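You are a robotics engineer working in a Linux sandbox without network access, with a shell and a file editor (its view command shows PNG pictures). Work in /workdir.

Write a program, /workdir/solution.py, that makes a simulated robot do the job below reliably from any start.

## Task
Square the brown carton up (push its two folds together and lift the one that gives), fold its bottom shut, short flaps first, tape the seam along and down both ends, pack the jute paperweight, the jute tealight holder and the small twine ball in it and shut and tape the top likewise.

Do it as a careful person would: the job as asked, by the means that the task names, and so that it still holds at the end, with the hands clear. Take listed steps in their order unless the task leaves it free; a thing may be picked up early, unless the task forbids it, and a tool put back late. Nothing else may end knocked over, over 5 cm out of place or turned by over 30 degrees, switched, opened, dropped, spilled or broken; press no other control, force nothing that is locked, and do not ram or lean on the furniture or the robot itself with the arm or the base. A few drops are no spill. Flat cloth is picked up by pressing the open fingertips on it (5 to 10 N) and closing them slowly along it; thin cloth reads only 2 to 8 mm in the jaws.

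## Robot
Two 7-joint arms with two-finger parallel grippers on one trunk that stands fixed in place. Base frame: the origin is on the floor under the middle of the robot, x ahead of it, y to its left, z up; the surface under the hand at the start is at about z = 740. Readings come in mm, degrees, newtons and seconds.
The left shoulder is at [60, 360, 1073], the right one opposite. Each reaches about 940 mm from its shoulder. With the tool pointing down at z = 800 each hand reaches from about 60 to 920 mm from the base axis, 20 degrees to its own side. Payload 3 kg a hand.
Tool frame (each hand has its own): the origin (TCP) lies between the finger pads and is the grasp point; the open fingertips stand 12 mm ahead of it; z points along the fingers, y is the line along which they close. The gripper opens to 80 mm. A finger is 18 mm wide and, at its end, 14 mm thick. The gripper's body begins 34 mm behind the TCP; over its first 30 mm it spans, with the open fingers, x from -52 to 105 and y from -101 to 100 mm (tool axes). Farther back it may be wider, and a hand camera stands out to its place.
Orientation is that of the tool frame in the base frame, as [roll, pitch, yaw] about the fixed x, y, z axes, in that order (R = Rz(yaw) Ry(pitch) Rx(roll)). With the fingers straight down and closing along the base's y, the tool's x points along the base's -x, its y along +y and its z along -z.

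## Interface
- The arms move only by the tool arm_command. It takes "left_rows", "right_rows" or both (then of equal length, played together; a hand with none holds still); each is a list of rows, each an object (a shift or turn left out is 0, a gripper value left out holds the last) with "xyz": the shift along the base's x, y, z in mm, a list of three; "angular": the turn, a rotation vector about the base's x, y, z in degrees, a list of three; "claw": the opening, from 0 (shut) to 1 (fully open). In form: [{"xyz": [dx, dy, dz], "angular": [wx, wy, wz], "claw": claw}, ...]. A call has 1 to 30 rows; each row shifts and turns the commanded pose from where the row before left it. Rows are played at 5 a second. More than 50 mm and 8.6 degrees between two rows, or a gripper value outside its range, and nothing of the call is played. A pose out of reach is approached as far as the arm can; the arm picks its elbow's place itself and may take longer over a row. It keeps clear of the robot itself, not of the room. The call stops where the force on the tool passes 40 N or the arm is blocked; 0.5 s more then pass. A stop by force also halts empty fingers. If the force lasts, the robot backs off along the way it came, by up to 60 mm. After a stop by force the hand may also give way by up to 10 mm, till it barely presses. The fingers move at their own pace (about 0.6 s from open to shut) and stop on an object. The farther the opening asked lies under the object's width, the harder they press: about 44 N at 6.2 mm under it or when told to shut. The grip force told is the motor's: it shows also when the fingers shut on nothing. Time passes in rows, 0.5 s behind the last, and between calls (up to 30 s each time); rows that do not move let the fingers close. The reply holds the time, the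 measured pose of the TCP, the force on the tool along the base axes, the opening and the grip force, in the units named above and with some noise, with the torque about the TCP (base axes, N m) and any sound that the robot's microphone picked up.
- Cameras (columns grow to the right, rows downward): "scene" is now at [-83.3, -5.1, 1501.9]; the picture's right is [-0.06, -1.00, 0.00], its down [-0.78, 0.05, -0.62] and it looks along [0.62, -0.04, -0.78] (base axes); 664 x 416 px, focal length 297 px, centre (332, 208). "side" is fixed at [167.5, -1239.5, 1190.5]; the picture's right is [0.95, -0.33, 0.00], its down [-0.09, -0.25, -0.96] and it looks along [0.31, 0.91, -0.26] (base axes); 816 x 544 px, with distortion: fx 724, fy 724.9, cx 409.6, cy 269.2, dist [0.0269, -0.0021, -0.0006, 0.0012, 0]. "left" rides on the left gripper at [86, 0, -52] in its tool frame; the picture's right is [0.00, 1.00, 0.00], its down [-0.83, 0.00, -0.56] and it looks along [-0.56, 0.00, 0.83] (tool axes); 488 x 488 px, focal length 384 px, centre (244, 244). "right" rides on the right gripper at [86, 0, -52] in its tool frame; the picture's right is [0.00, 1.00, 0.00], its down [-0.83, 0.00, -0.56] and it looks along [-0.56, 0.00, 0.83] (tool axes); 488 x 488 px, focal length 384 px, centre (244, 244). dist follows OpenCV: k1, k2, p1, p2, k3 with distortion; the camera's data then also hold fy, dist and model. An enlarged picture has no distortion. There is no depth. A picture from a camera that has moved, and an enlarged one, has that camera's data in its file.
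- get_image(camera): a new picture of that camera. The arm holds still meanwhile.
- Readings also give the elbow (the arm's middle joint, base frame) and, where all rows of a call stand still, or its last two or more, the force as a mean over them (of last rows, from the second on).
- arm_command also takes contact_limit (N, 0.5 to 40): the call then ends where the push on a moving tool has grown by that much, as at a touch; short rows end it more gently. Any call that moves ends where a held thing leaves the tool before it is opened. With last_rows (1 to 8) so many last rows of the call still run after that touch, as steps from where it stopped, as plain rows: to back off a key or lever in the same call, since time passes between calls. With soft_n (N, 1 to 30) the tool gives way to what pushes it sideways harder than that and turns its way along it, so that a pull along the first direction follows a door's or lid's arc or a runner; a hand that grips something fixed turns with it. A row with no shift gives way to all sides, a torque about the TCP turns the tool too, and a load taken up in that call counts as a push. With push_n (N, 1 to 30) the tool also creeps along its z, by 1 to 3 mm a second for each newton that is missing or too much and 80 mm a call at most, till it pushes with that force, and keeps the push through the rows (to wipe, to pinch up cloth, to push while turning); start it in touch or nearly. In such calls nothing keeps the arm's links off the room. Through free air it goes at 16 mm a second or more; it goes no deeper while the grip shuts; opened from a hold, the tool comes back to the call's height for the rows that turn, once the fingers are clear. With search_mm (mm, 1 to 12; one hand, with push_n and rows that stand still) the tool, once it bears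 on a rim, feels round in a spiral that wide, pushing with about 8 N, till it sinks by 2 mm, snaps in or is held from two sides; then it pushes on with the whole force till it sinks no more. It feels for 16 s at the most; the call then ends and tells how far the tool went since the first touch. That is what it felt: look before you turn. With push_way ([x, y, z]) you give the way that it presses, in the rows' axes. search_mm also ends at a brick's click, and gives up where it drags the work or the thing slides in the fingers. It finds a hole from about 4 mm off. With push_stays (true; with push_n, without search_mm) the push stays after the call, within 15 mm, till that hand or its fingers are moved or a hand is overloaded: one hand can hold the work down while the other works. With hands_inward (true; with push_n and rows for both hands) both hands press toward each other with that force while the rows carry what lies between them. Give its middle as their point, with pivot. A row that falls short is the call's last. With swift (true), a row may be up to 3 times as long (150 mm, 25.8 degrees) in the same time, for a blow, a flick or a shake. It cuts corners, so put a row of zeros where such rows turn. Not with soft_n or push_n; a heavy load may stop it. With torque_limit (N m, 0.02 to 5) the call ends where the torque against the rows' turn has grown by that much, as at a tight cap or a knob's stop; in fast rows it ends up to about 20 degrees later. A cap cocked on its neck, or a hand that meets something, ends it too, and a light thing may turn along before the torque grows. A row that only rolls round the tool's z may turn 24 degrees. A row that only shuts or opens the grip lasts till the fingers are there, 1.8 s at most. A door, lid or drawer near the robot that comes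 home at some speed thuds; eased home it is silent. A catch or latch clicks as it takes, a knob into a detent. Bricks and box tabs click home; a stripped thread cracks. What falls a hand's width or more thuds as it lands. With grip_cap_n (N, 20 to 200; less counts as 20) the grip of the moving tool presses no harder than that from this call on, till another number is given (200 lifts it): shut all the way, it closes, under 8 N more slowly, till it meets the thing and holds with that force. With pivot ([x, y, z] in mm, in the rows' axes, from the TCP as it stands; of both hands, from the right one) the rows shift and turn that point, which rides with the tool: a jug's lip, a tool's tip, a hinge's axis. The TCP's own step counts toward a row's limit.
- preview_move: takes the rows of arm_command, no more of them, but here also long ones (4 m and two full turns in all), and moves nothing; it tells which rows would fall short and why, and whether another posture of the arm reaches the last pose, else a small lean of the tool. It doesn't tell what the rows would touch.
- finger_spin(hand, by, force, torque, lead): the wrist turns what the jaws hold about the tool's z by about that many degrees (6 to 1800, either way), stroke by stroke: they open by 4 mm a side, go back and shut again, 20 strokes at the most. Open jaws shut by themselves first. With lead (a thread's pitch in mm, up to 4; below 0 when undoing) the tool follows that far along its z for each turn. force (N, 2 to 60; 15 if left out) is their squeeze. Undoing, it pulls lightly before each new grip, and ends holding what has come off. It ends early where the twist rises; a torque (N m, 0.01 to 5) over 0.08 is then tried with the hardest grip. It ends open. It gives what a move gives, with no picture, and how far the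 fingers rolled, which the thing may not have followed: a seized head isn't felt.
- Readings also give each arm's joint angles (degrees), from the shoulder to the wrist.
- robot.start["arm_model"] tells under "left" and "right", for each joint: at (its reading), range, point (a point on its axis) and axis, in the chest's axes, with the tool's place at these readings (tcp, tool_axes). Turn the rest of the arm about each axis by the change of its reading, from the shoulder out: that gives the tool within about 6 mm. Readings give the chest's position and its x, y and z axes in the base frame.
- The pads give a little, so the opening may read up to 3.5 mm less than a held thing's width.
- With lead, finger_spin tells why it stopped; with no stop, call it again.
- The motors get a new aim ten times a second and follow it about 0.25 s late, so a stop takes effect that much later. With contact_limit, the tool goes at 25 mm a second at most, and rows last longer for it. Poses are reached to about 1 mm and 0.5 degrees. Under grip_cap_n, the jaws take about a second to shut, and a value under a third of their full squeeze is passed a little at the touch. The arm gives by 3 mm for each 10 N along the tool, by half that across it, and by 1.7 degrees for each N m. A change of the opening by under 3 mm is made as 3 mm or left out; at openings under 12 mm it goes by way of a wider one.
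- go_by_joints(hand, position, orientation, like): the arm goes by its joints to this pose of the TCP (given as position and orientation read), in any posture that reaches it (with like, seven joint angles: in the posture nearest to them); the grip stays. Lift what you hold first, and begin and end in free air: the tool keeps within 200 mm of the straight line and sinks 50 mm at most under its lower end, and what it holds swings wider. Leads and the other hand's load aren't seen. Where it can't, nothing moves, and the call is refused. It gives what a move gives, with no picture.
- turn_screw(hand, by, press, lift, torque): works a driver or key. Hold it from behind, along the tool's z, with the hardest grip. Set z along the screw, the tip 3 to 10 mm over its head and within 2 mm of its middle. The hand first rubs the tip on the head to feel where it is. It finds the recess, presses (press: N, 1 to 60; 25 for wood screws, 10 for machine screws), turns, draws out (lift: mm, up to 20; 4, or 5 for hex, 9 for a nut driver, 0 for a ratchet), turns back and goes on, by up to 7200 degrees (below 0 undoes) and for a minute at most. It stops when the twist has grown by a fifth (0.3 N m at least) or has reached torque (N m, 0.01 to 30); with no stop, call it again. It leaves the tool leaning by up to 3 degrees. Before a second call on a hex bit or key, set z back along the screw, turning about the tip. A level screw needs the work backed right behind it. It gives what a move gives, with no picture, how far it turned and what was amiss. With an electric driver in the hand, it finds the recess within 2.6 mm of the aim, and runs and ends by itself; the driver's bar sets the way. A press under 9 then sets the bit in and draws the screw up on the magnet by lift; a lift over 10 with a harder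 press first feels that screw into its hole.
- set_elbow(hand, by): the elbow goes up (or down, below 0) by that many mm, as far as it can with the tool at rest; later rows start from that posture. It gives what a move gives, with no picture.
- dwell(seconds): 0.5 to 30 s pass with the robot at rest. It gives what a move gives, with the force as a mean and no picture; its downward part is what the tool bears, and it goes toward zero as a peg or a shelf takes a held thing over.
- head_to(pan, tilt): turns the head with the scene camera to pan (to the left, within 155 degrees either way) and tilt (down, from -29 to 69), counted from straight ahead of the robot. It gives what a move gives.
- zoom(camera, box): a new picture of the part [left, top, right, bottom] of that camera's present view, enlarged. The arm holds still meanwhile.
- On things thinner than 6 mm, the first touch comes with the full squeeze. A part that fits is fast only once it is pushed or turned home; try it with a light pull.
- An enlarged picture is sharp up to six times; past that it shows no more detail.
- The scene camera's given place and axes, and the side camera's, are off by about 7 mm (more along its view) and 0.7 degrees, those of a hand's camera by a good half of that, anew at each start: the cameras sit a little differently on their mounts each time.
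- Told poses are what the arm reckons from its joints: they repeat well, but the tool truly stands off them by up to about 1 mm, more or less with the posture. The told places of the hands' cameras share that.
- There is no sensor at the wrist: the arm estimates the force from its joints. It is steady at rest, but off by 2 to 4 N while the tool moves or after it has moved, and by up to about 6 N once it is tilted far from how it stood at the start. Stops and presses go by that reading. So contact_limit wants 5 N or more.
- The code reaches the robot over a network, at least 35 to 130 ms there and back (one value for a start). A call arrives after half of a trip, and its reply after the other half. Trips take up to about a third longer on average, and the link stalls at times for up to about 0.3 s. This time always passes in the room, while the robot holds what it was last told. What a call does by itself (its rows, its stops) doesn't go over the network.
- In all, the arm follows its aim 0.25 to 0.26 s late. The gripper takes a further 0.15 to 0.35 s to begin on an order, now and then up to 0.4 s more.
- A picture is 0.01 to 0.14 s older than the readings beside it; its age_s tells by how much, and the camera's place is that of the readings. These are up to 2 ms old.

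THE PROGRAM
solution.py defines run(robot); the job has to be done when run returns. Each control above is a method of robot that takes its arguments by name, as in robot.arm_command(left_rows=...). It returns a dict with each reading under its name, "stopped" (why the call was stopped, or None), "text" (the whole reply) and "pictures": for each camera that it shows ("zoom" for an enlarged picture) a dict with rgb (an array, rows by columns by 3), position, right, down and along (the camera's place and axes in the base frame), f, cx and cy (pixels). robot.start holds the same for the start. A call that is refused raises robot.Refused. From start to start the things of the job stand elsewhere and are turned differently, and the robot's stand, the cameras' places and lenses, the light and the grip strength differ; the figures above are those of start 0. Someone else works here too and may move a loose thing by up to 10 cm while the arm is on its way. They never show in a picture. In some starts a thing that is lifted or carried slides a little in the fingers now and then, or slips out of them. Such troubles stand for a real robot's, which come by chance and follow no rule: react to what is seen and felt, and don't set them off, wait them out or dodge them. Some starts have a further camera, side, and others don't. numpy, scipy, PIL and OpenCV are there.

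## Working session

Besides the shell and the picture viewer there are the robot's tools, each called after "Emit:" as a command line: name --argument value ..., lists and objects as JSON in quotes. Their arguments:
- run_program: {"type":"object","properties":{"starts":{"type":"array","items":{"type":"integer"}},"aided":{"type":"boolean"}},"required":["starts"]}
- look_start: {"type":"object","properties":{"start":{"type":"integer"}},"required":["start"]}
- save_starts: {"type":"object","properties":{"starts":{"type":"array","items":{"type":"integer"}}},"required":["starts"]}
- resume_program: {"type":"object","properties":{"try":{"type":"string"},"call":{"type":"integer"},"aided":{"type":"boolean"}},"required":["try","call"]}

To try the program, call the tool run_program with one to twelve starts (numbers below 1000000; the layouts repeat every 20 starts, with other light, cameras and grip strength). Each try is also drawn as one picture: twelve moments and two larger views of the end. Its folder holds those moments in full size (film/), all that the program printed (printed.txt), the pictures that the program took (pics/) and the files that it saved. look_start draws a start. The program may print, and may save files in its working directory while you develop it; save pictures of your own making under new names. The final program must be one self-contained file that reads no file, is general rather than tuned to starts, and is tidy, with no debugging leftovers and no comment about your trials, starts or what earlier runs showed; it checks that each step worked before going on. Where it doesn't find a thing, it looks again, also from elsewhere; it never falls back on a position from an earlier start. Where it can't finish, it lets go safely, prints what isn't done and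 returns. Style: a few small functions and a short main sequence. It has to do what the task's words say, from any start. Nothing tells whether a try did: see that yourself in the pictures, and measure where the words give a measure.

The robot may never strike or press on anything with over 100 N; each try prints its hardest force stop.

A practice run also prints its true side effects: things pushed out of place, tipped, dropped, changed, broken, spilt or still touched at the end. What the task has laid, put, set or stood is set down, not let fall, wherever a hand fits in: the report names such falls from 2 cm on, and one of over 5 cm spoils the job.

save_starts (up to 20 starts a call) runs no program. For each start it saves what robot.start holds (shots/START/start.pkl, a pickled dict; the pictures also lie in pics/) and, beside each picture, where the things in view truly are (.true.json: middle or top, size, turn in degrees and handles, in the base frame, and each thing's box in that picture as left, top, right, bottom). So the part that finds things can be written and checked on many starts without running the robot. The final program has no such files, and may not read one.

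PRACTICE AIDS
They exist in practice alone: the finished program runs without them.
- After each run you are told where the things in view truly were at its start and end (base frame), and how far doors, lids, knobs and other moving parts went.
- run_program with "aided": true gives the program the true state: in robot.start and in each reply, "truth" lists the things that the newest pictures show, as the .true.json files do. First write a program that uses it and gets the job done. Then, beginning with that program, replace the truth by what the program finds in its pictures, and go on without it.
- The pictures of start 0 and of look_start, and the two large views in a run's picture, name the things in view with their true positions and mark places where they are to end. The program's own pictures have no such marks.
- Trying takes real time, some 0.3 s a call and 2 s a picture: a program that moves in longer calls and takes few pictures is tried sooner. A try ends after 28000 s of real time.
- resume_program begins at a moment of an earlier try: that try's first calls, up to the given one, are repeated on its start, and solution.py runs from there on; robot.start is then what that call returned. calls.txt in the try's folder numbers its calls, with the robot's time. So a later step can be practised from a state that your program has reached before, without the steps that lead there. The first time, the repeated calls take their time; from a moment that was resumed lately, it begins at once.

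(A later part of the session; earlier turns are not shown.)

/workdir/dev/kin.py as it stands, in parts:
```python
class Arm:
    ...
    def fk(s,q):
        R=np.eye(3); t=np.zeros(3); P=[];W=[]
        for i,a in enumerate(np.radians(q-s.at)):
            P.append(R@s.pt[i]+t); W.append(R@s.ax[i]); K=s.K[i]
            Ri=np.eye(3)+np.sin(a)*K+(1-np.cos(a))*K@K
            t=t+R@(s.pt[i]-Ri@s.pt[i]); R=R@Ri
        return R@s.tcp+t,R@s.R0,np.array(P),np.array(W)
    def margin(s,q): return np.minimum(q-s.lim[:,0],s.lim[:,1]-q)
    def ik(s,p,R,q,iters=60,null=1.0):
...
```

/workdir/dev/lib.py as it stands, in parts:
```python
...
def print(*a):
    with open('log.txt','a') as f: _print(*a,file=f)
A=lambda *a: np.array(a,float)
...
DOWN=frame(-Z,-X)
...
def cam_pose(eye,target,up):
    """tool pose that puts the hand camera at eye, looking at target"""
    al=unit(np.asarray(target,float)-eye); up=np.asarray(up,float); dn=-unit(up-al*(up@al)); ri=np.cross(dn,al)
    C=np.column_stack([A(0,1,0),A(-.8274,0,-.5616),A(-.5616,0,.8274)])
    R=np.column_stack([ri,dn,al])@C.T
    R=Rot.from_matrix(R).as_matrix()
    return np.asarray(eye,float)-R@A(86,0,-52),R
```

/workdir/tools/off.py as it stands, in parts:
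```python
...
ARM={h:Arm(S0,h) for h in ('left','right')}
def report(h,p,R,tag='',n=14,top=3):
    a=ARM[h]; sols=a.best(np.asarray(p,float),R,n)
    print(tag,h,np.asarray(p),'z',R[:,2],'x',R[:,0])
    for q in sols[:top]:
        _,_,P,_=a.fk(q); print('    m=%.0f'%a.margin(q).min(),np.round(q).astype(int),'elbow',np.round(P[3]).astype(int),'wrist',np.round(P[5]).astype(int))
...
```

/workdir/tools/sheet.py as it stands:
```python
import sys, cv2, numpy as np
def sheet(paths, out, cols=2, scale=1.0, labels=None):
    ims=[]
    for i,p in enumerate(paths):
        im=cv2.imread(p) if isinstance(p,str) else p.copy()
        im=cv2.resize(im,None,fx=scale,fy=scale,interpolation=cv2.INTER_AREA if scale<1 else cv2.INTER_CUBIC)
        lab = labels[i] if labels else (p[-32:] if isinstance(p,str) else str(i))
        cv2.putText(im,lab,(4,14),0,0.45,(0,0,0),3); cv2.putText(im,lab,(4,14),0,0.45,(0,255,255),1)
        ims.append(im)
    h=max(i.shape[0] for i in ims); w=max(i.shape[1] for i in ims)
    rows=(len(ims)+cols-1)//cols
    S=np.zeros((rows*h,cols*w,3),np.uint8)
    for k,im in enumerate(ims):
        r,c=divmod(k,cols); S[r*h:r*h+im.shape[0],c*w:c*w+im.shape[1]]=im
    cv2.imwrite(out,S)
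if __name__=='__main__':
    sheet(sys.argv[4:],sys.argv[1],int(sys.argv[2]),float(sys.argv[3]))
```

```bash
cd /workdir && for n in 22 24 25 26 27; do echo "#### e$n"; cat dev/e$n.py; done; cat tools/off.py tools/caps.py tools/lay.py tools/lg.sh tools/ortho.py; ls runs | tail -15
```

```text
#### e22
def run(robot):
    b=Bot(robot)
    J=lambda:print(b.last['left_joint angles'],b.last['right_joint angles'])
    U0=rot(Z,-91)@X; C0=A(540,-188,927); C=A(480,-200,927); U=rot(Z,-105)@X; V=np.cross(Z,U)
    b.move(left=long_pinch(C0,U0,-1,45,back=160),right=long_pinch(C0,U0,1,45,back=160))
    b.move(left=straddle(C0,U0,130,80)[:2],right=ends(C0,U0,260,40)['right'],claw={'left':1,'right':1})
    b.move(left=straddle(C0,U0,52,80)[:2],v=20)
    b.play({'left':[straddle(C0,U0,72*np.cos(np.radians(p))+1.5,2*(86-72*np.sin(np.radians(p)))+3) for p in (45,50,55,60,65,70,75,80,85,90,93,96)]}); b.show('shut'); b.angles()
    b.call('dwell',seconds=10)
    b.move(left=straddle(C0,U0,110,80)[:2],claw={'left':1},v=20); b.angles()
    b.move(**seq(ends(C0,U0,200,110),ends(C0,U0,160,-20),ends(C0,U0,132))); b.move(**ends(C0,U0,119.5),v=4); b.call('dwell',seconds=.5); b.show('squeeze'); b.angles()
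    b.move(**seq(*[ends(C0+(C-C0)*s,rot(Z,-14*s)@U0,119.5) for s in np.linspace(0,1,6)[1:]]),v=15); b.call('dwell',seconds=.5); b.show('turned'); b.angles(); b.pic('side')
    b.move(**seq(ends(C,U,135),ends(C,U,180,60),ends(C,U,230,150)),v=30); b.angles(); J()
    O=A(623.5,-617,769); G=gun_grip(14,-1,-182,4); p=O+G[0]; R=G[1]
    b.move(left=(A(400,200,1080),DOWN),right=[(p+Z*150,R)],claw={'right':.55}); b.go('right',p,v=20); b.grip('right',0); b.call('dwell',seconds=.5); b.show('gun',['right'])
    b.rel('right',Z*150); true_grip(b); J()
    b.move(right=gun_pose(C,-U,-230,90,60,G)); b.move(right=gun_pose(C,-U,0,110,84,G)); b.move(right=[gun_pose(C,-U,175,90,84,G),gun_pose(C,-U,175,-40,84,G)]); J(); b.pic('side'); true_grip(b); b.angles()
    hp=lambda h,u=10: hold_pose(C,U,u,h,az=-30,tilt=55)
    b.joints('left',A(330,100,1090),hp(0)[1],like=[37,-23,17,149,-57,62,-63]); J()
    b.move(left=hp(110)); J(); b.pic('side')
    b.move(left=hp(0),v=15); b.show(); b.angles(); J()
    b.move(left=hp(-5),v=3); b.call('dwell',seconds=.5); b.show('hold'); b.angles(); b.pic('side')
#### e24
def run(robot):
    b=Bot(robot)
    J=lambda:print(b.last['left_joint angles'],b.last['right_joint angles'])
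    C=A(496.4,-203,927); U=rot(Z,-104)@X; V=np.cross(Z,U)
    G=gun_grip(13.5,-1,-181.4,2.3); gp=lambda u,h,be,v=0: gun_pose(C,-U,-u,h,be,G,-v)
    rp=lambda *a,**k: rest_pose(C,U,*a,**k)
    b.grip('left',0)
    b.joints('left',A(380,0,1090),rp(0)[1],like=[45,0,19,135,-107,45,-45]); J()
    b.move(left=rp(48,50)); b.move(left=[rp(48,5)]+[rp(p) for p in (50,60,70,80,90)],v=10); b.show(); b.angles(); J()
    b.move(left=rp(90,-8),v=3); b.call('dwell',seconds=.5); b.show('hold'); b.angles()
    b.move(right=gp(230,90,60)); b.move(right=[gp(60,85,80,10),gp(-160,80,84,10)]); J()
    b.move(right=[gp(-165,20,84),gp(-160,-52,84)]); J(); b.show(); true_grip(b); b.angles()
    for u in (-136,-127):
        b.move(right=gp(u,-52,84),v=8); b.call('dwell',seconds=.5); b.show(u); b.angles()
    true_grip(b)
    b.move(right=gp(-127,-4,84),v=6); b.show('up'); b.angles(); true_grip(b); b.pic('side')
    b.move(right=[gp(-142,10,84),gp(-142,75,84,10),gp(-110,75,84,12)],v=20); b.show('over'); b.angles(); b.pic('side'); b.pic('left')
    b.move(right=[gp(-110,45,84,6),gp(-110,14,84)],v=8); b.show('down'); b.angles()
    b.move(right=gp(-110,9,84),v=3); b.show('down'); b.angles(); true_grip(b)
    b.move(right=gp(0,9,70),v=8); b.show('top'); b.angles(); true_grip(b); b.pic('side'); b.pic('left'); J()
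#### e25
def run(robot):
    b=Bot(robot)
    J=lambda:print(b.last['left_joint angles'],b.last['right_joint angles'])
    C=A(497.5,-204,927); U=rot(Z,-104)@X; V=np.cross(Z,U)
    G=gun_grip(13.5,-1,-181.4,2.3); gp=lambda u,h,be,v=0: gun_pose(C,-U,-u,h,be,G,-v)
    b.pic('side'); look=lambda:look_at(b,'side',C+U*125-Z*20,50)
    S=lambda t:(b.show(t,['right']),b.angles())
    b.move(right=[gp(130,15,45),gp(144,13,45),gp(144,-5,45)],v=6); b.call('dwell',seconds=.5); b.sync('right'); b.move(right=gp(144,-5,45)); S('corner'); true_grip(b); print(list(b.last))
    b.move(right=gp(128,-5,45),v=4); S('in'); look()
    b.move(right=gp(128,-52,45),v=6); S('down'); true_grip(b); look()
    for be in (52,58,64):
        b.move(right=gp(123.5+blade_gap(be)-7,-52,be),w=3); S(be); print(b.last['text'][-150:]); look()
    b.move(right=gp(190,-52,64),v=10); S('off'); look()
    b.move(right=gp(260,110,64),v=20); S('away'); look(); J()
#### e26
def run(robot):
    b=Bot(robot)
    J=lambda:print(b.last['left_joint angles'],b.last['right_joint angles'])
    C=A(500,-198,927); U=rot(Z,-102.5)@X; V=np.cross(Z,U)
    O=A(623.5,-617,769); G=gun_grip(14,-1,-182,4); p=O+G[0]; R=G[1]
    b.move(right=[(p+Z*150,R),(p+Z*15,R)]); b.go('right',p,R,v=4); b.call('dwell',seconds=.5); b.show('down',['right']); b.grip('right',.55); b.rel('right',Z*200); b.angles(); J()
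    b.rel('left',Z*30-V*20); b.call('dwell',seconds=.5); b.sync(); b.rel('left',Z*60-V*20-U*100)
    b.move(**ends(C,U,260,120,0),claw={'left':.5,'right':.5}); J(); b.angles(); b.pic('scene')
    def at(s,half=119.5,C=C,U=U,dz=0):
        tau=-(35 if s<.5 else 28)*np.cos(np.pi*s); z=np.interp(s,[0,.15,.75,1],[872,925,925,795])+dz
        return pair(U,A(C[0],C[1],z),half,180*(1-s),tau)
    b.move(**at(0,170,dz=50)); b.move(**at(0,135)); J(); b.sync(); b.pic('side')
    b.move(**at(0),v=4); b.call('dwell',seconds=.5); b.show('squeeze'); b.angles()
    b.move(**at(0,dz=40),v=10); b.show('lift'); b.angles(); b.call('dwell',seconds=3); b.angles(); b.pic('side')
    C2=A(480,-200,0)
    for s0 in (.05,.3,.55):
        b.move(**seq(*[at(s,C=C+(C2-C)*min(1,2*s),U=rot(Z,-102.5+12.5*min(1,2*s))@X) for s in np.linspace(s0+.05,s0+.25,5)]),v=20); b.show(s0+.25); b.angles(); b.pic('side')
    b.move(**seq(*[at(s,C=C2,U=-Y,dz=8) for s in (.85,.9,.95,1)]),v=20); b.show(1); b.angles(); J()
    b.move(**at(1,C=C2,U=-Y),v=3); b.show(1); b.angles(); b.pic('side')
    b.move(**at(1,140,C=C2,U=-Y),v=5); b.move(**at(1,190,C=C2,U=-Y,dz=100)); b.angles(); b.move(**ends(C2+Z*927,-Y,260,120,0)); J(); b.pic('scene')
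#### e27
def run(robot):
    b=Bot(robot)
    C=A(500,-198,927); U=rot(Z,-101.5)@X; V=np.cross(Z,U)
    def at(half,z,tau): return pair(U,A(C[0],C[1],z),half,180,tau)
    for tau in (-28,-24,-20,-16,16,22):
        z=880 if tau<0 else 895
        b.move(**at(132,z,tau)); b.call('dwell',seconds=.5); b.sync()
        b.move(**seq(at(119.5,z,tau),at(119.5,z+15,tau)),v=4); b.call('dwell',seconds=2)
        print(tau,b.force('left'),b.force('right'),b.truth['brown carton']['centre'])
        b.move(**seq(at(119.5,z,tau),at(132,z,tau)),v=4)
    def at(s,half=119,C=C,U=U,dz=0):
        tau=-13*np.cos(np.pi*s); z=np.interp(s,[0,.15,.75,1],[857,925,925,810])+dz
        return pair(U,A(C[0],C[1],z),half,180*(1-s),tau)
    b.move(**at(0,132)); b.call('dwell',seconds=.5); b.sync(); b.pic('side')
    b.move(**at(0),v=4); b.move(**at(0,dz=40),v=10); b.show('lift'); b.angles()
    C2=A(480,-200,0)
    for s0 in (.05,.3,.55):
        b.move(**seq(*[at(s,C=C+(C2-C)*min(1,2*s),U=rot(Z,-101.5+11.5*min(1,2*s))@X) for s in np.linspace(s0+.05,s0+.25,5)]),v=20); b.show(s0+.25); b.angles(); b.pic('side')
    b.move(**seq(*[at(s,C=C2,U=-Y,dz=8) for s in (.85,.9,.95,1)]),v=20); b.show(1); b.angles()
    b.move(**at(1,C=C2,U=-Y),v=3); b.show(1); b.angles(); b.pic('side')
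    b.move(**at(1,135,C=C2,U=-Y),v=5); b.move(**at(1,170,C=C2,U=-Y,dz=130)); b.angles()
    b.move(left=(A(430,150,1050),DOWN),right=(A(430,-520,1050),DOWN)); b.pic('scene'); b.pic('side'); print(b.last['left_joint angles'],b.last['right_joint angles'])
import pickle,sys
exec(open('/workdir/dev/lib.py').read()); exec(open('/workdir/dev/kin.py').read())
print=_print
S0=pickle.load(open('/workdir/shots/0/start.pkl','rb'))
ARM={h:Arm(S0,h) for h in ('left','right')}
def report(h,p,R,tag='',n=14,top=3):
    a=ARM[h]; sols=a.best(np.asarray(p,float),R,n)
    print(tag,h,np.asarray(p),'z',R[:,2],'x',R[:,0])
    for q in sols[:top]:
        _,_,P,_=a.fk(q); print('    m=%.0f'%a.margin(q).min(),np.round(q).astype(int),'elbow',np.round(P[3]).astype(int),'wrist',np.round(P[5]).astype(int))
def track(h,path,q,null=1.0):
    a=ARM[h]; ms=[]; qs=[]
    for p,R in path:
        q,e=a.ik(p,R,q,iters=15,null=null); ms.append(a.margin(q).min() if e<2 else -e); qs.append(q)
    return np.array(ms),np.array(qs)
exec(open('/workdir/tools/off.py').read()); exec(open('/workdir/dev/ops.py').read())
def caps(h,q):
    p,R,P,W=ARM[h].fk(np.array(q,float)); T=lambda *v:p+R@A(*v)
    return [('upper',P[1],P[3],68),('fore',P[3],P[5],62),('wrist',P[5],T(0,0,-215),58),('flange',T(0,0,-240),T(0,0,-125),50),
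            ('body',T(0,-70,-70),T(0,70,-70),38),('cam',T(30,0,-75),T(95,0,-60),20),('fing',T(0,-45,-10),T(0,45,-10),20)]
def segd(a,b,c,d):
    u=b-a; v=d-c; w=a-c; A_=u@u; B=u@v; C_=v@v; D=u@w; E=v@w; den=A_*C_-B*B
    s=np.clip((B*E-C_*D)/den,0,1) if den>1e-6 else 0.; t=np.clip((B*s+E)/max(C_,1e-9),0,1); s=np.clip((B*t-D)/max(A_,1e-9),0,1)
    return np.linalg.norm(w+u*s-v*t)
def clear(c1,c2):
    return min((segd(a,b,c,d)-r-s,n,m) for n,a,b,r in c1 for m,c,d,s in c2)
def guncaps(pose,G):
    Rg=pose[1]@G[1].T; O=pose[0]-Rg@G[0]; T=lambda *v:O+Rg@A(*v)
    return [('roller',T(0,0,-14),T(0,0,14),16),('roll',T(-105,60,0),T(-105,61,0),56),('plate',T(-15,10,0),T(-168,25,0),26),('handle',T(-168,33,0),T(-285,33,0),20)]
import json,glob,numpy as np
def layout(n):
    T={}
    for f in glob.glob(f'/workdir/shots/{n}/pics/*.true.json'):
        for t in json.load(open(f))['things']: T[t['name']]=t
    return T
if __name__=='__main__':
    for n in range(20):
        T=layout(n); f=lambda k:(T[k]['centre'][:2],T[k]['yaw']) if k in T else None
        bw=T.get('brown carton back wall'); 
        print(n,'carton',f('brown carton'),'bw',bw and bw['centre'][:2],'gun',f('red tape gun'),'board',f('project board'),'leaf',f('carton leaflet'))
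#!/bin/bash
d=${1:-$(/workdir/tools/last.sh)}
sed -e 's/ | (\[4[0-9.]*, -5.*//' -e 's/ | None$//' -e 's/ w[0-9.]* |/ |/' -e "s/ [A-Za-z]*f=-\?[12]\b//g" -e "s/ bw=[0-9]*//" -e "s/ rw=[0-9]*//" -e 's/  */ /g' -e 's/\.0,/,/g' $d/log.txt | cut -c1-170
import pickle,numpy as np,cv2,sys
def ortho(cam,z=740,x0=150,x1=1050,y0=-800,y1=500,s=.4):
    xs=np.arange(x1,x0,-1/s); ys=np.arange(y1,y0,-1/s); P=np.stack(np.broadcast_arrays(xs[:,None],ys[None],z),-1)-cam['position']
    d=P@cam['along']; u=cam['cx']+cam['f']*(P@cam['right'])/d; v=cam['cy']+cam['f']*(P@cam['down'])/d
    im=cv2.remap(np.ascontiguousarray(cam['rgb']),u.astype('f4'),v.astype('f4'),cv2.INTER_LINEAR)
    for x in range(200,1001,100): cv2.line(im,(0,int((x1-x)*s)),(8,int((x1-x)*s)),(255,255,0)); cv2.putText(im,str(x),(10,int((x1-x)*s)+4),0,.35,(255,255,0))
    for y in range(-600,500,200): cv2.putText(im,str(y),(int((y1-y)*s)-10,im.shape[0]-4),0,.35,(255,255,0))
    return im
if __name__=='__main__':
    ims=[]
    for n in sys.argv[2:]:
        im=ortho(pickle.load(open(f'/workdir/shots/{n}/start.pkl','rb'))['pictures']['scene']); cv2.putText(im,n,(480,20),0,.7,(0,255,0),2); ims.append(im)
    c=int(sys.argv[1]); ims+=[ims[0]*0]*(-len(ims)%c)
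    cv2.imwrite('/workdir/view/a.png',np.vstack([np.hstack(ims[i:i+c]) for i in range(0,len(ims),c)])[...,::-1])
028_start5
028_start6
028_start7
028_start8
029_start0
030_start0
031_start0
032_start0
033_start0
034_start0
035_start0
036_start0
037_start0
038_start0
039_start0
```

View /workdir/start0/pics/000_scene.png

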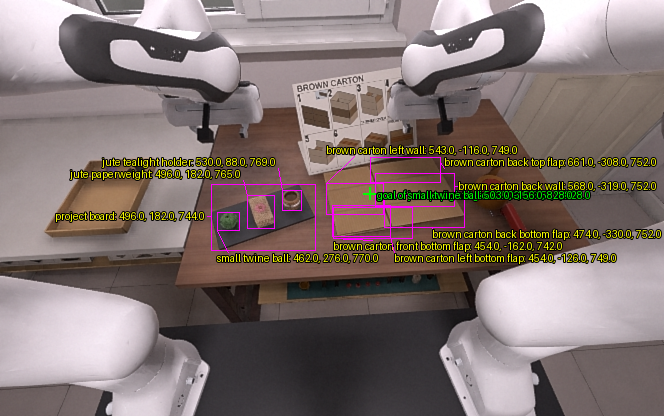

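```bash
cd /workdir && python3 tools/lay.py; ls runs/039_start0 runs/039_start0/pics | head -60; tail -8 runs/039_start0/calls.txt | cut -c1-200; python3 - <<'E'
import json,glob
T={}
for f in glob.glob('/workdir/shots/0/pics/*.true.json'):
    for t in json.load(open(f))['things']: T[t['name']]=t
for k,t in T.items(): print({a:b for a,b in t.items() if a!='box'})
E
```

```text
0 carton ([547.0, -151.0], -83.0) bw [568.0, -319.0] gun None board ([496.0, 182.0], 20.0) leaf None
1 carton None bw [420.0, -260.0] gun ([450.0, -479.0], 0.0) board ([431.0, 269.0], -32.0) leaf ([715.0, -145.0], -90.0)
2 carton None bw [368.0, -210.0] gun None board ([471.0, 290.0], -45.0) leaf ([683.0, -95.0], -89.0)
3 carton ([470.0, -240.0], -90.0) bw [470.0, -410.0] gun None board ([505.0, 95.0], -153.0) leaf None
4 carton ([570.0, -190.0], -90.0) bw [570.0, -360.0] gun ([600.0, -579.0], 0.0) board ([720.0, 152.0], 34.0) leaf ([865.0, -245.0], -90.0)
5 carton ([637.0, -209.0], -89.0) bw [640.0, -379.0] gun None board ([703.0, 113.0], -158.0) leaf None
6 carton None bw [473.0, -352.0] gun None board ([419.0, 121.0], -8.0) leaf None
7 carton ([470.0, -140.0], -90.0) bw [470.0, -310.0] gun ([500.0, -530.0], 0.0) board ([566.0, 148.0], 98.0) leaf ([765.0, -195.0], -90.0)
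8 carton ([660.0, -217.0], -61.0) bw [742.0, -366.0] gun None board ([751.0, 112.0], 35.0) leaf None
9 carton ([547.0, -174.0], -72.0) bw [600.0, -335.0] gun None board ([628.0, 199.0], -84.0) leaf None
10 carton ([678.0, -224.0], -71.0) bw [732.0, -385.0] gun ([702.0, -570.0], -10.0) board ([644.0, 161.0], -171.0) leaf None
11 carton ([467.0, -126.0], -107.0) bw [415.0, -288.0] gun None board ([470.0, 232.0], -141.0) leaf ([787.0, -114.0], -100.0)
12 carton None bw [420.0, -310.0] gun None board ([551.0, 145.0], -92.0) leaf ([715.0, -195.0], -90.0)
13 carton None bw [537.0, -351.0] gun None board ([645.0, 162.0], 138.0) leaf None
14 carton ([520.0, -90.0], -90.0) bw [520.0, -260.0] gun ([550.0, -479.0], 0.0) board ([578.0, 245.0], 76.0) leaf ([815.0, -145.0], -90.0)
15 carton None bw [420.0, -310.0] gun ([450.0, -529.0], 0.0) board ([489.0, 153.0], 97.0) leaf ([715.0, -195.0], -90.0)
16 carton None bw [442.0, -320.0] gun None board ([619.0, 150.0], 123.0) leaf None
17 carton ([484.0, -201.0], -85.0) bw [497.0, -370.0] gun None board ([631.0, 126.0], -72.0) leaf None
18 carton ([503.0, -152.0], -88.0) bw [508.0, -321.0] gun None board ([526.0, 142.0], 110.0) leaf None
19 carton ([561.0, -79.0], -95.0) bw [548.0, -248.0] gun None board ([667.0, 205.0], 102.0) leaf ([822.0, -151.0], -101.0)
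runs/039_start0:
calls.txt
film
film.png
log.txt
pics
printed.txt
solution.py

runs/039_start0/pics:
210_side.json
210_side.png
245_side.json
245_side.png
249_side.json
249_side.png
252_side.json
252_side.png
254_side.json
254_side.png
257_side.json
257_side.png
261_scene.json
261_scene.png
262_side.json
262_side.png
213 440.3 s arm_command
214 441.5 s arm_command
215 441.5 s get_image
216 442.9 s arm_command
217 444.3 s arm_command
218 449.0 s arm_command
219 449.1 s get_image
220 449.1 s get_image
{'name': 'brown carton', 'centre': [547.0, -151.0, 742.0], 'size': [240.0, 101.0, 4.0], 'yaw': -83.0, 'tilt': 0, 'foot_top_z': [740.0, 743.0]}
{'name': 'jute paperweight', 'centre': [496.0, 182.0, 765.0], 'size': [100.0, 54.0, 32.0], 'yaw': 20.0, 'tilt': 0, 'foot_top_z': [749.0, 781.0]}
{'name': 'brown carton inside', 'top': [503.0, -156.0, 828.0], 'size': [228.0, 158.0], 'yaw': -83.0}
{'name': 'jute tealight holder', 'centre': [530.0, 88.0, 769.0], 'size': [55.0, 55.0, 40.0], 'yaw': 20.0, 'tilt': 0, 'foot_top_z': [749.0, 789.0]}
{'name': 'small twine ball', 'centre': [462.0, 276.0, 770.0], 'size': [54.0, 54.0, 42.0], 'yaw': 20.0, 'tilt': 0, 'foot_top_z': [749.0, 791.0]}
{'name': 'brown carton back bottom flap', 'centre': [474.0, -330.0, 752.0], 'handles': [[445.0, -373.0, 752.0]], 'moves': 'turns', 'axis': [0.12, -0.99, 0.0], 'pivot': [517.0, -325.0, 752.0], 'now': 0.0, 'shut_open': [90.0, 0.0]}
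{'name': 'brown carton back wall', 'centre': [568.0, -319.0, 752.0], 'moves': 'turns', 'axis': [-0.99, -0.12, 0.0], 'pivot': [582.0, -438.0, 750.0], 'now': 178.0, 'shut_open': [90.0, 0.0]}
{'name': 'brown carton right bottom flap', 'centre': [482.0, -365.0, 745.0], 'handles': [[445.0, -342.0, 744.0]], 'moves': 'turns', 'axis': [-0.12, 0.99, -0.03], 'pivot': [525.0, -360.0, 745.0], 'now': -0.0, 'shut_open': [90.0, 0.0]}
{'name': 'brown carton right wall', 'centre': [572.0, -354.0, 745.0], 'moves': 'turns', 'axis': [-0.99, -0.12, 0.0], 'pivot': [562.0, -270.0, 743.0], 'now': 2.0, 'shut_open': [90.0, 0.0]}
{'name': 'project board', 'centre': [496.0, 182.0, 744.0], 'size': [150.0, 300.0, 9.0], 'yaw': 20.0, 'tilt': 0, 'foot_top_z': [740.0, 749.0]}
{'name': 'brown carton front bottom flap', 'centre': [454.0, -162.0, 742.0], 'handles': [[415.0, -127.0, 742.0]], 'moves': 'turns', 'axis': [-0.12, 0.99, 0.0], 'pivot': [497.0, -157.0, 742.0], 'now': 0.0, 'shut_open': [90.0, 0.0]}
{'name': 'brown carton back top flap', 'centre': [661.0, -308.0, 752.0], 'handles': [[695.0, -304.0, 752.0]], 'moves': 'turns', 'axis': [-0.12, 0.99, 0.0], 'pivot': [618.0, -313.0, 752.0], 'now': 0.0, 'shut_open': [90.0, 0.0]}
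{'name': 'brown carton left bottom flap', 'centre': [454.0, -126.0, 749.0], 'handles': [[423.0, -158.0, 750.0]], 'moves': 'turns', 'axis': [0.12, -0.99, 0.03], 'pivot': [497.0, -121.0, 749.0], 'now': 0.0, 'shut_open': [90.0, 0.0]}
{'name': 'brown carton left wall', 'centre': [543.0, -116.0, 749.0], 'moves': 'turns', 'axis': [-0.99, -0.12, 0.0], 'pivot': [553.0, -200.0, 750.0], 'now': 2.0, 'shut_open': [90.0, 0.0]}
{'name': 'brown carton right top flap', 'centre': [661.0, -343.0, 745.0], 'handles': [[696.0, -339.0, 745.0]], 'moves': 'turns', 'axis': [0.12, -0.99, 0.03], 'pivot': [618.0, -348.0, 745.0], 'now': -0.0, 'shut_open': [90.0, 0.0]}
{'name': 'brown carton front top flap', 'centre': [640.0, -139.0, 742.0], 'handles': [[675.0, -135.0, 742.0]], 'moves': 'turns', 'axis': [0.12, -0.99, 0.0], 'pivot': [598.0, -144.0, 742.0], 'now': 0.0, 'shut_open': [90.0, 0.0]}
```

```bash
mkdir -p /workdir/final && cd /workdir/final && cat > a_core.py <<'E'
"""Square a flat carton up, shut and tape its bottom, pack three things, shut and tape its top.

Poses are 4 x 4 matrices in mm. A carton's frame has x along its seam (to the robot's right),
y across it (away from the robot) and z up; a gun's has its origin in the roller, x from the
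handle to the roller and y towards the roll of tape.
"""
import cv2
import numpy as np
from scipy.optimize import least_squares
from scipy.spatial.transform import Rotation

X, Y, Z = np.eye(3)
LEFT, RIGHT = HANDS = ("left", "right")
SIDE = {LEFT: -1, RIGHT: 1}

TABLE = 740.0
LONG, SHORT, WALL, FLAP = 240.0, 170.0, 101.0, 85.0
END, FLANK = 123.5, 88.5                    # from the carton's middle to its outer faces
RIM_BOTTOM, RIM_TOP = 927.0, 843.5          # height of the long flaps' creases, on end and upright
TIP, ROLLER = 12.0, 12.5                    # fingertips ahead of the TCP; radius of the gun's roller


class Trouble(Exception):
    """A step did not go as it should."""


def require(condition, complaint):
    if not condition:
        raise Trouble(complaint)


# ---------------------------------------------------------------- geometry

def vec(*values):
    return np.array(values, float)


def unit(vector):
    return vector / np.linalg.norm(vector)


def lean(start, towards, degrees):
    """The direction `start`, turned by some degrees towards another at right angles to it."""
    return start * np.cos(np.radians(degrees)) + towards * np.sin(np.radians(degrees))


def rigid(point=(0, 0, 0), rotation=np.eye(3)):
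    pose = np.eye(4)
    pose[:3, :3], pose[:3, 3] = rotation, point
    return pose


def shift(x=0, y=0, z=0):
    return rigid((x, y, z))


def spin(axis, degrees):
    return rigid(rotation=Rotation.from_rotvec(axis * degrees, degrees=True).as_matrix())


def place(x, y, z, yaw):
    return shift(x, y, z) @ spin(Z, yaw)


def yaw_of(pose):
    return np.degrees(np.arctan2(pose[1, 0], pose[0, 0]))


def tool(point, along, camera):
    """A hand with its TCP at `point`, its fingers `along` and its camera towards `camera`."""
    camera = unit(camera - along * (camera @ along))
    return rigid(point, np.column_stack([camera, np.cross(along, camera), along]))


def step_between(start, end):
    """The shift and the rotation vector (degrees) from one pose to another."""
    turn = Rotation.from_matrix(end[:3, :3] @ start[:3, :3].T)
    return end[:3, 3] - start[:3, 3], turn.as_rotvec(degrees=True)


def blend(start, end, share):
    move, turn = step_between(start, end)
    return rigid(start[:3, 3] + move * share, spin(turn, share)[:3, :3] @ start[:3, :3])


def both(frame, pose_of, *values, **named):
    """One pose for each hand, from a function of the hand's side."""
    return {hand: frame @ pose_of(SIDE[hand], *values, **named) for hand in HANDS}


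# ---------------------------------------------------------------- the arms

PARKED = {hand: tool(vec(250, -540 * SIDE[hand], 1100), -Z, -X) for hand in HANDS}
PARKED_JOINTS = {LEFT: [20, -35, 20, 150, 15, 50, 35], RIGHT: [-20, -35, -20, 150, -15, 50, -35]}


class Arms:
    """The robot, moved by absolute poses."""

    def __init__(self, robot):
        self.robot, self.readings, self.aim = robot, dict(robot.start), {}
        self.settle()

    def call(self, control, **arguments):
        try:
            reply = getattr(self.robot, control)(**arguments)
        except self.robot.Refused as refusal:
            raise Trouble(f"a move was refused ({refusal})") from None
        self.readings.update(reply)
        return reply

    def pose(self, hand):
        turn = Rotation.from_euler("xyz", self.readings[hand + "_orientation"], degrees=True)
        return rigid(self.readings[hand + "_position"], turn.as_matrix())

    def force(self, hand):
        return vec(*self.readings[hand + "_force"])

    def width(self, hand):
        return self.readings[hand + "_gripper_width"]

    def wait(self, seconds=0.5):
        self.call("dwell", seconds=seconds)

    def settle(self, *hands):
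        """Take the measured poses as the aims; only right for hands that touch nothing."""
        self.wait()
        self.aim.update({hand: self.pose(hand) for hand in hands or HANDS})

    def grip(self, opening, *hands):
        self.call("arm_command", **{hand + "_rows": [{"claw": opening / 80}] for hand in hands})

    def move(self, *stages, step=40, turn=7, jaws=None, **options):
        """Go in straight lines through stages, each {hand: pose}, by `step` mm a row at most."""
        aims, rows = dict(self.aim), []
        for stage in stages:
            steps = {hand: step_between(aims[hand], pose) for hand, pose in stage.items()}
            count = int(np.ceil(max(max(np.linalg.norm(move) / step, np.linalg.norm(by) / turn, 0.1)
                                    for move, by in steps.values())))
            rows += [{hand: {"xyz": (move / count).tolist(), "angular": (by / count).tolist()}
                      for hand, (move, by) in steps.items()}] * count
            aims.update(stage)
        hands = [hand for hand in HANDS if any(hand in stage for stage in stages)]
        claw = {} if jaws is None else {"claw": jaws / 80}
        for first in range(0, len(rows), 30):
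            played = {hand + "_rows": [{**row.get(hand, {}), **claw} for row in rows[first:first + 30]]
                      for hand in hands}
            stopped = self.call("arm_command", **played, **options)["stopped"]
            if stopped:
                break
        if stopped or "push_n" in options:
            aims.update({hand: self.pose(hand) for hand in hands})
        self.aim = aims
        require(not stopped or "contact_limit" in options, f"the arm was stopped ({stopped})")
        for hand in hands:
            move, by = step_between(self.aim[hand], self.pose(hand))
            require(np.linalg.norm(move) < 15 and np.linalg.norm(by) < 8, f"the {hand} hand fell short")
        return stopped

    def go(self, hand, *poses, **options):
        return self.move(*({hand: pose} for pose in poses), **options)

    def rise(self, height, *hands, **options):
        self.move({hand: shift(z=height) @ self.aim[hand] for hand in hands}, **options)

    def swing(self, hand, pose, joints):
        """Go to a pose in free air by the joints, in the posture nearest to `joints`."""
        angles = Rotation.from_matrix(pose[:3, :3]).as_euler("xyz", degrees=True)
        self.call("go_by_joints", hand=hand, position=pose[:3, 3].tolist(),
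                  orientation=angles.tolist(), like=joints)
        self.aim[hand] = self.pose(hand)

    def park(self, *hands):
        """Go straight up over everything on the table, then aside."""
        self.move({hand: shift(z=max(0, 1080 - self.aim[hand][2, 3])) @ self.aim[hand] for hand in hands})
        for hand in hands:
            self.swing(hand, PARKED[hand], PARKED_JOINTS[hand])
E
cd /workdir && python3 - <<'E'
exec(open('tools/off.py').read())
for h,s in (('left',1),('right',-1)):
    report(h,A(250,540*s,1100),DOWN,'park',top=2)
    q,e=ARM[h].ik(A(250,540*s,1100),DOWN,ARM[h].at); print(q,e,ARM[h].fk(q)[2][[3,5]])
# look poses
for C in ((385,-200),(480,-200),(630,-250)):
  for tilt,dist in ((0,300),(15,330),(25,330),(34,330)):
    t=np.radians(tilt); T=A(*C,990); eye=T+dist*A(-np.sin(t),0,np.cos(t)); p,R=cam_pose(eye,T,X)
    q,e=ARM['right'].ik(p,R,ARM['right'].at,iters=100); print(C,tilt,p,np.round(q),round(e,1),ARM['right'].margin(q).min().round())
E
cat runs/039_start0/printed.txt | head -20; python3 - <<'E'
import json
print(json.load(open('/workdir/runs/039_start0/pics/261_scene.json')))
E
```

```text
park left [ 250.  540. 1100.] z [-0. -0. -1.] x [-1.  0.  0.]
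    m=15 [-20 -60 -19 159 -16  79 -27] elbow [-169  304 1299] wrist [ 171  501 1307]
    m=14 [-53 -57   8 160   7  77 -50] elbow [ -64  176 1313] wrist [ 194  472 1307]
[-20.1 -59.9 -18.6 159.5 -16.3  79.5 -26.6] 8.628459621998701e-07 [[-168.7  304.1 1299.3]
 [ 171.3  500.5 1307. ]]
park right [ 250. -540. 1100.] z [-0. -0. -1.] x [-1.  0.  0.]
    m=14 [-21 -60 -18 160 -15  79 -28] elbow [-165 -298 1301] wrist [ 172 -499 1307]
    m=14 [-53 -57   8 160   7  77 -50] elbow [ -64 -176 1313] wrist [ 194 -472 1307]
[-21.5 -59.5 -17.5 159.5 -15.3  79.1 -27.6] 8.592126834152787e-07 [[-165.2 -298.1 1301.2]
 [ 172.  -499.2 1307.1]]
(385, -200) 0 [ 343.  -200.  1198.7] [  60.  -63.  -13.  156.  -42.   68. -119.] 0.0 18.0
(385, -200) 15 [ 282.7 -200.  1209.7] [  77.  -78.   -8.  163.  -55.   82. -103.] 0.0 11.0
(385, -200) 25 [ 246.1 -200.  1188.6] [ 97. -84.  -4. 170. -63.  97. -90.] 0.0 4.0
(385, -200) 34 [ 216.8 -200.  1164.4] [113. -85.  -1. 174. -66. 111. -79.] 26.8 0.0
(480, -200) 0 [ 438.  -200.  1198.7] [  53.  -47.  -20.  148.  -43.   54. -126.] 0.0 26.0
(480, -200) 15 [ 377.7 -200.  1209.7] [  59.  -63.  -16.  159.  -59.   58. -111.] 0.0 15.0
(480, -200) 25 [ 341.1 -200.  1188.6] [  62.  -73.  -12.  169.  -70.   61. -101.] 0.0 5.0
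(480, -200) 34 [ 311.8 -200.  1164.4] [ 67. -83.  -8. 174. -77.  67. -93.] 64.1 0.0
(630, -250) 0 [ 588.  -250.  1198.7] [  45.  -23.  -29.  132.  -32.   39. -145.] 0.0 42.0
(630, -250) 15 [ 527.7 -250.  1209.7] [  49.  -40.  -31.  146.  -64.   35. -121.] 0.0 28.0
(630, -250) 25 [ 491.1 -250.  1188.6] [  42.  -46.  -27.  155.  -85.   28. -102.] 0.0 19.0
(630, -250) 34 [ 461.8 -250.  1164.4] [  18.  -45.   -8.  160. -108.   14.  -73.] 0.0 14.0
{'position': [-83.3, -5.1, 1501.9], 'right': [-0.0623, -0.9981, 0.0], 'down': [-0.7798, 0.0487, -0.6241], 'along': [0.6229, -0.0388, -0.7813], 'f': 296.8, 'cx': 332.0, 'cy': 208.0, 'age_s': 0.022}
```

```bash
cd /workdir && python3 tools/sheet.py view/a.png 4 0.7 shots/{1,5,8,12}/pics/000_right.png shots/{1,5,8,12}/pics/000_left.png; ls shots/1/pics
```

```text
000_left.json
000_left.png
000_left.true.json
000_right.json
000_right.png
000_right.true.json
000_scene.json
000_scene.png
000_scene.true.json
000_side.json
000_side.png
000_side.true.json
```

View /workdir/view/a.png

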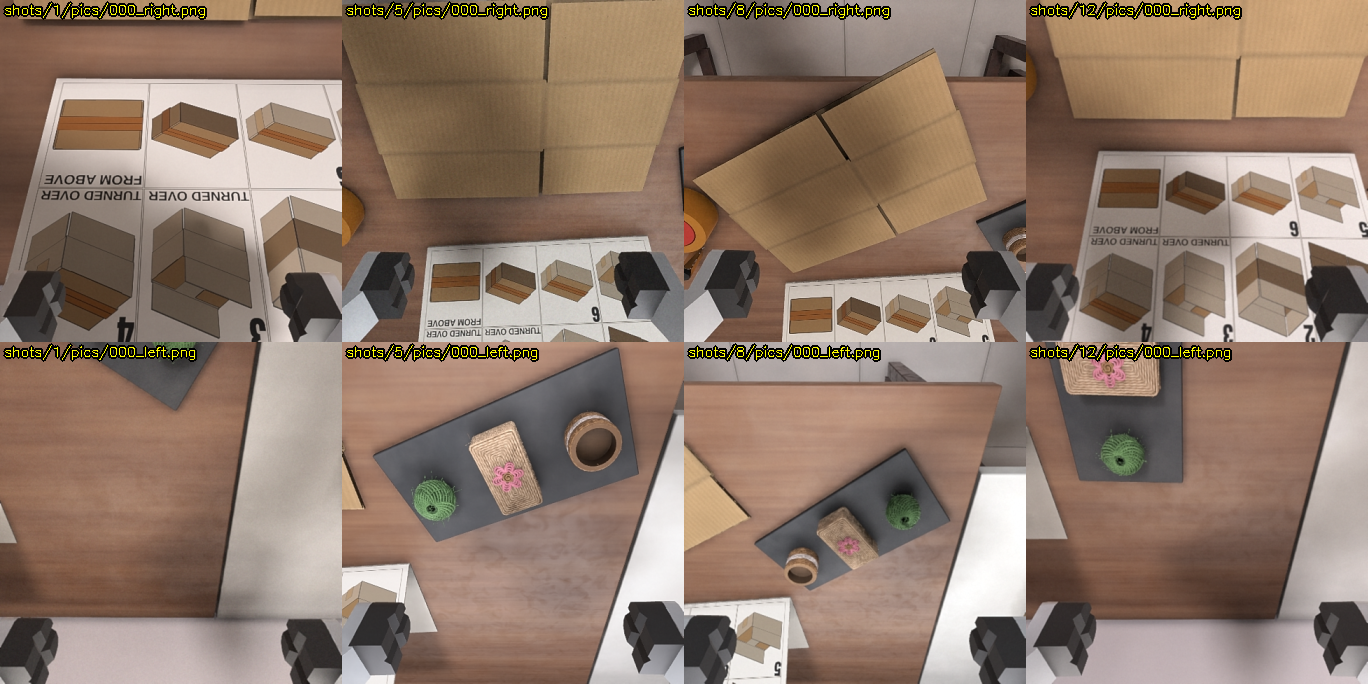

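```bash
cd /workdir && python3 - <<'E'
exec(open('tools/off.py').read())
for h,s in (('left',1),('right',-1)):
  for P in ((330,560,1080),(350,620,1060)):
    q,e=ARM[h].ik(A(P[0],P[1]*s,P[2]),DOWN,ARM[h].at); print(h,P,np.round(q),ARM[h].margin(q).min().round(),np.round(ARM[h].fk(q)[2][[3,5]]).tolist())
for C in ((385,-200),(480,-200),(630,-250)):
  for tilt,dist in ((0,300),(15,330),(25,330),(34,330)):
    t=np.radians(tilt); T=A(*C,990); eye=T+dist*A(-np.sin(t),0,np.cos(t)); p,R=cam_pose(eye,T,-X)
    q,e=ARM['right'].ik(p,R,ARM['right'].at,iters=100); print(C,tilt,p,np.round(q),round(e,1),ARM['right'].margin(q).min().round())
E
```

```text
left (330, 560, 1080) [-12. -42. -22. 153. -16.  68. -22.] 21.0 [[-99.0, 358.0, 1358.0], [249.0, 526.0, 1287.0]]
left (350, 620, 1060) [-13. -31. -28. 147. -16.  61. -29.] 27.0 [[-44.0, 376.0, 1382.0], [273.0, 577.0, 1267.0]]
right (330, 560, 1080) [-13. -42. -21. 153. -15.  68. -23.] 21.0 [[-96.0, -353.0, 1360.0], [249.0, -525.0, 1287.0]]
right (350, 620, 1060) [-14. -30. -26. 147. -15.  61. -30.] 27.0 [[-41.0, -372.0, 1383.0], [274.0, -576.0, 1267.0]]
(385, -200) 0 [ 427.  -200.  1198.7] [ 10.  -7.   7. 106.  11. 113.  18.] 0.0 66.0
(385, -200) 15 [ 363.7 -200.  1231.4] [ 11. -27.   9. 120.  10. 105.  20.] 0.0 54.0
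(385, -200) 25 [ 322.2 -200.  1224. ] [ 14. -40.  10. 131.  10.  97.  21.] 0.0 43.0
(385, -200) 34 [ 286.3 -200.  1211.3] [ 19. -52.  10. 141.   8.  91.  25.] 0.0 33.0
(480, -200) 0 [ 522.  -200.  1198.7] [  9.  10.   7.  85.   9. 118.  18.] 0.0 61.0
(480, -200) 15 [ 458.7 -200.  1231.4] [ 10. -11.   8. 105.   7. 104.  18.] 0.0 69.0
(480, -200) 25 [ 417.2 -200.  1224. ] [ 10. -25.  10. 120.   7.  94.  18.] 0.0 54.0
(480, -200) 34 [ 381.3 -200.  1211.3] [ 12. -37.  11. 132.   7.  85.  20.] 0.0 42.0
(630, -250) 0 [ 672.  -250.  1198.7] [  2.  44.  14.  35.  -1. 135.  16.] 33.1 29.0
(630, -250) 15 [ 608.7 -250.  1231.4] [  6.  15.   4.  72.   3. 111.  11.] 0.0 66.0
(630, -250) 25 [ 567.2 -250.  1224. ] [ 7. -1.  5. 96.  2. 94. 11.] 0.0 78.0
(630, -250) 34 [ 531.3 -250.  1211.3] [  6. -14.   6. 113.   2.  81.  12.] 0.0 61.0
```

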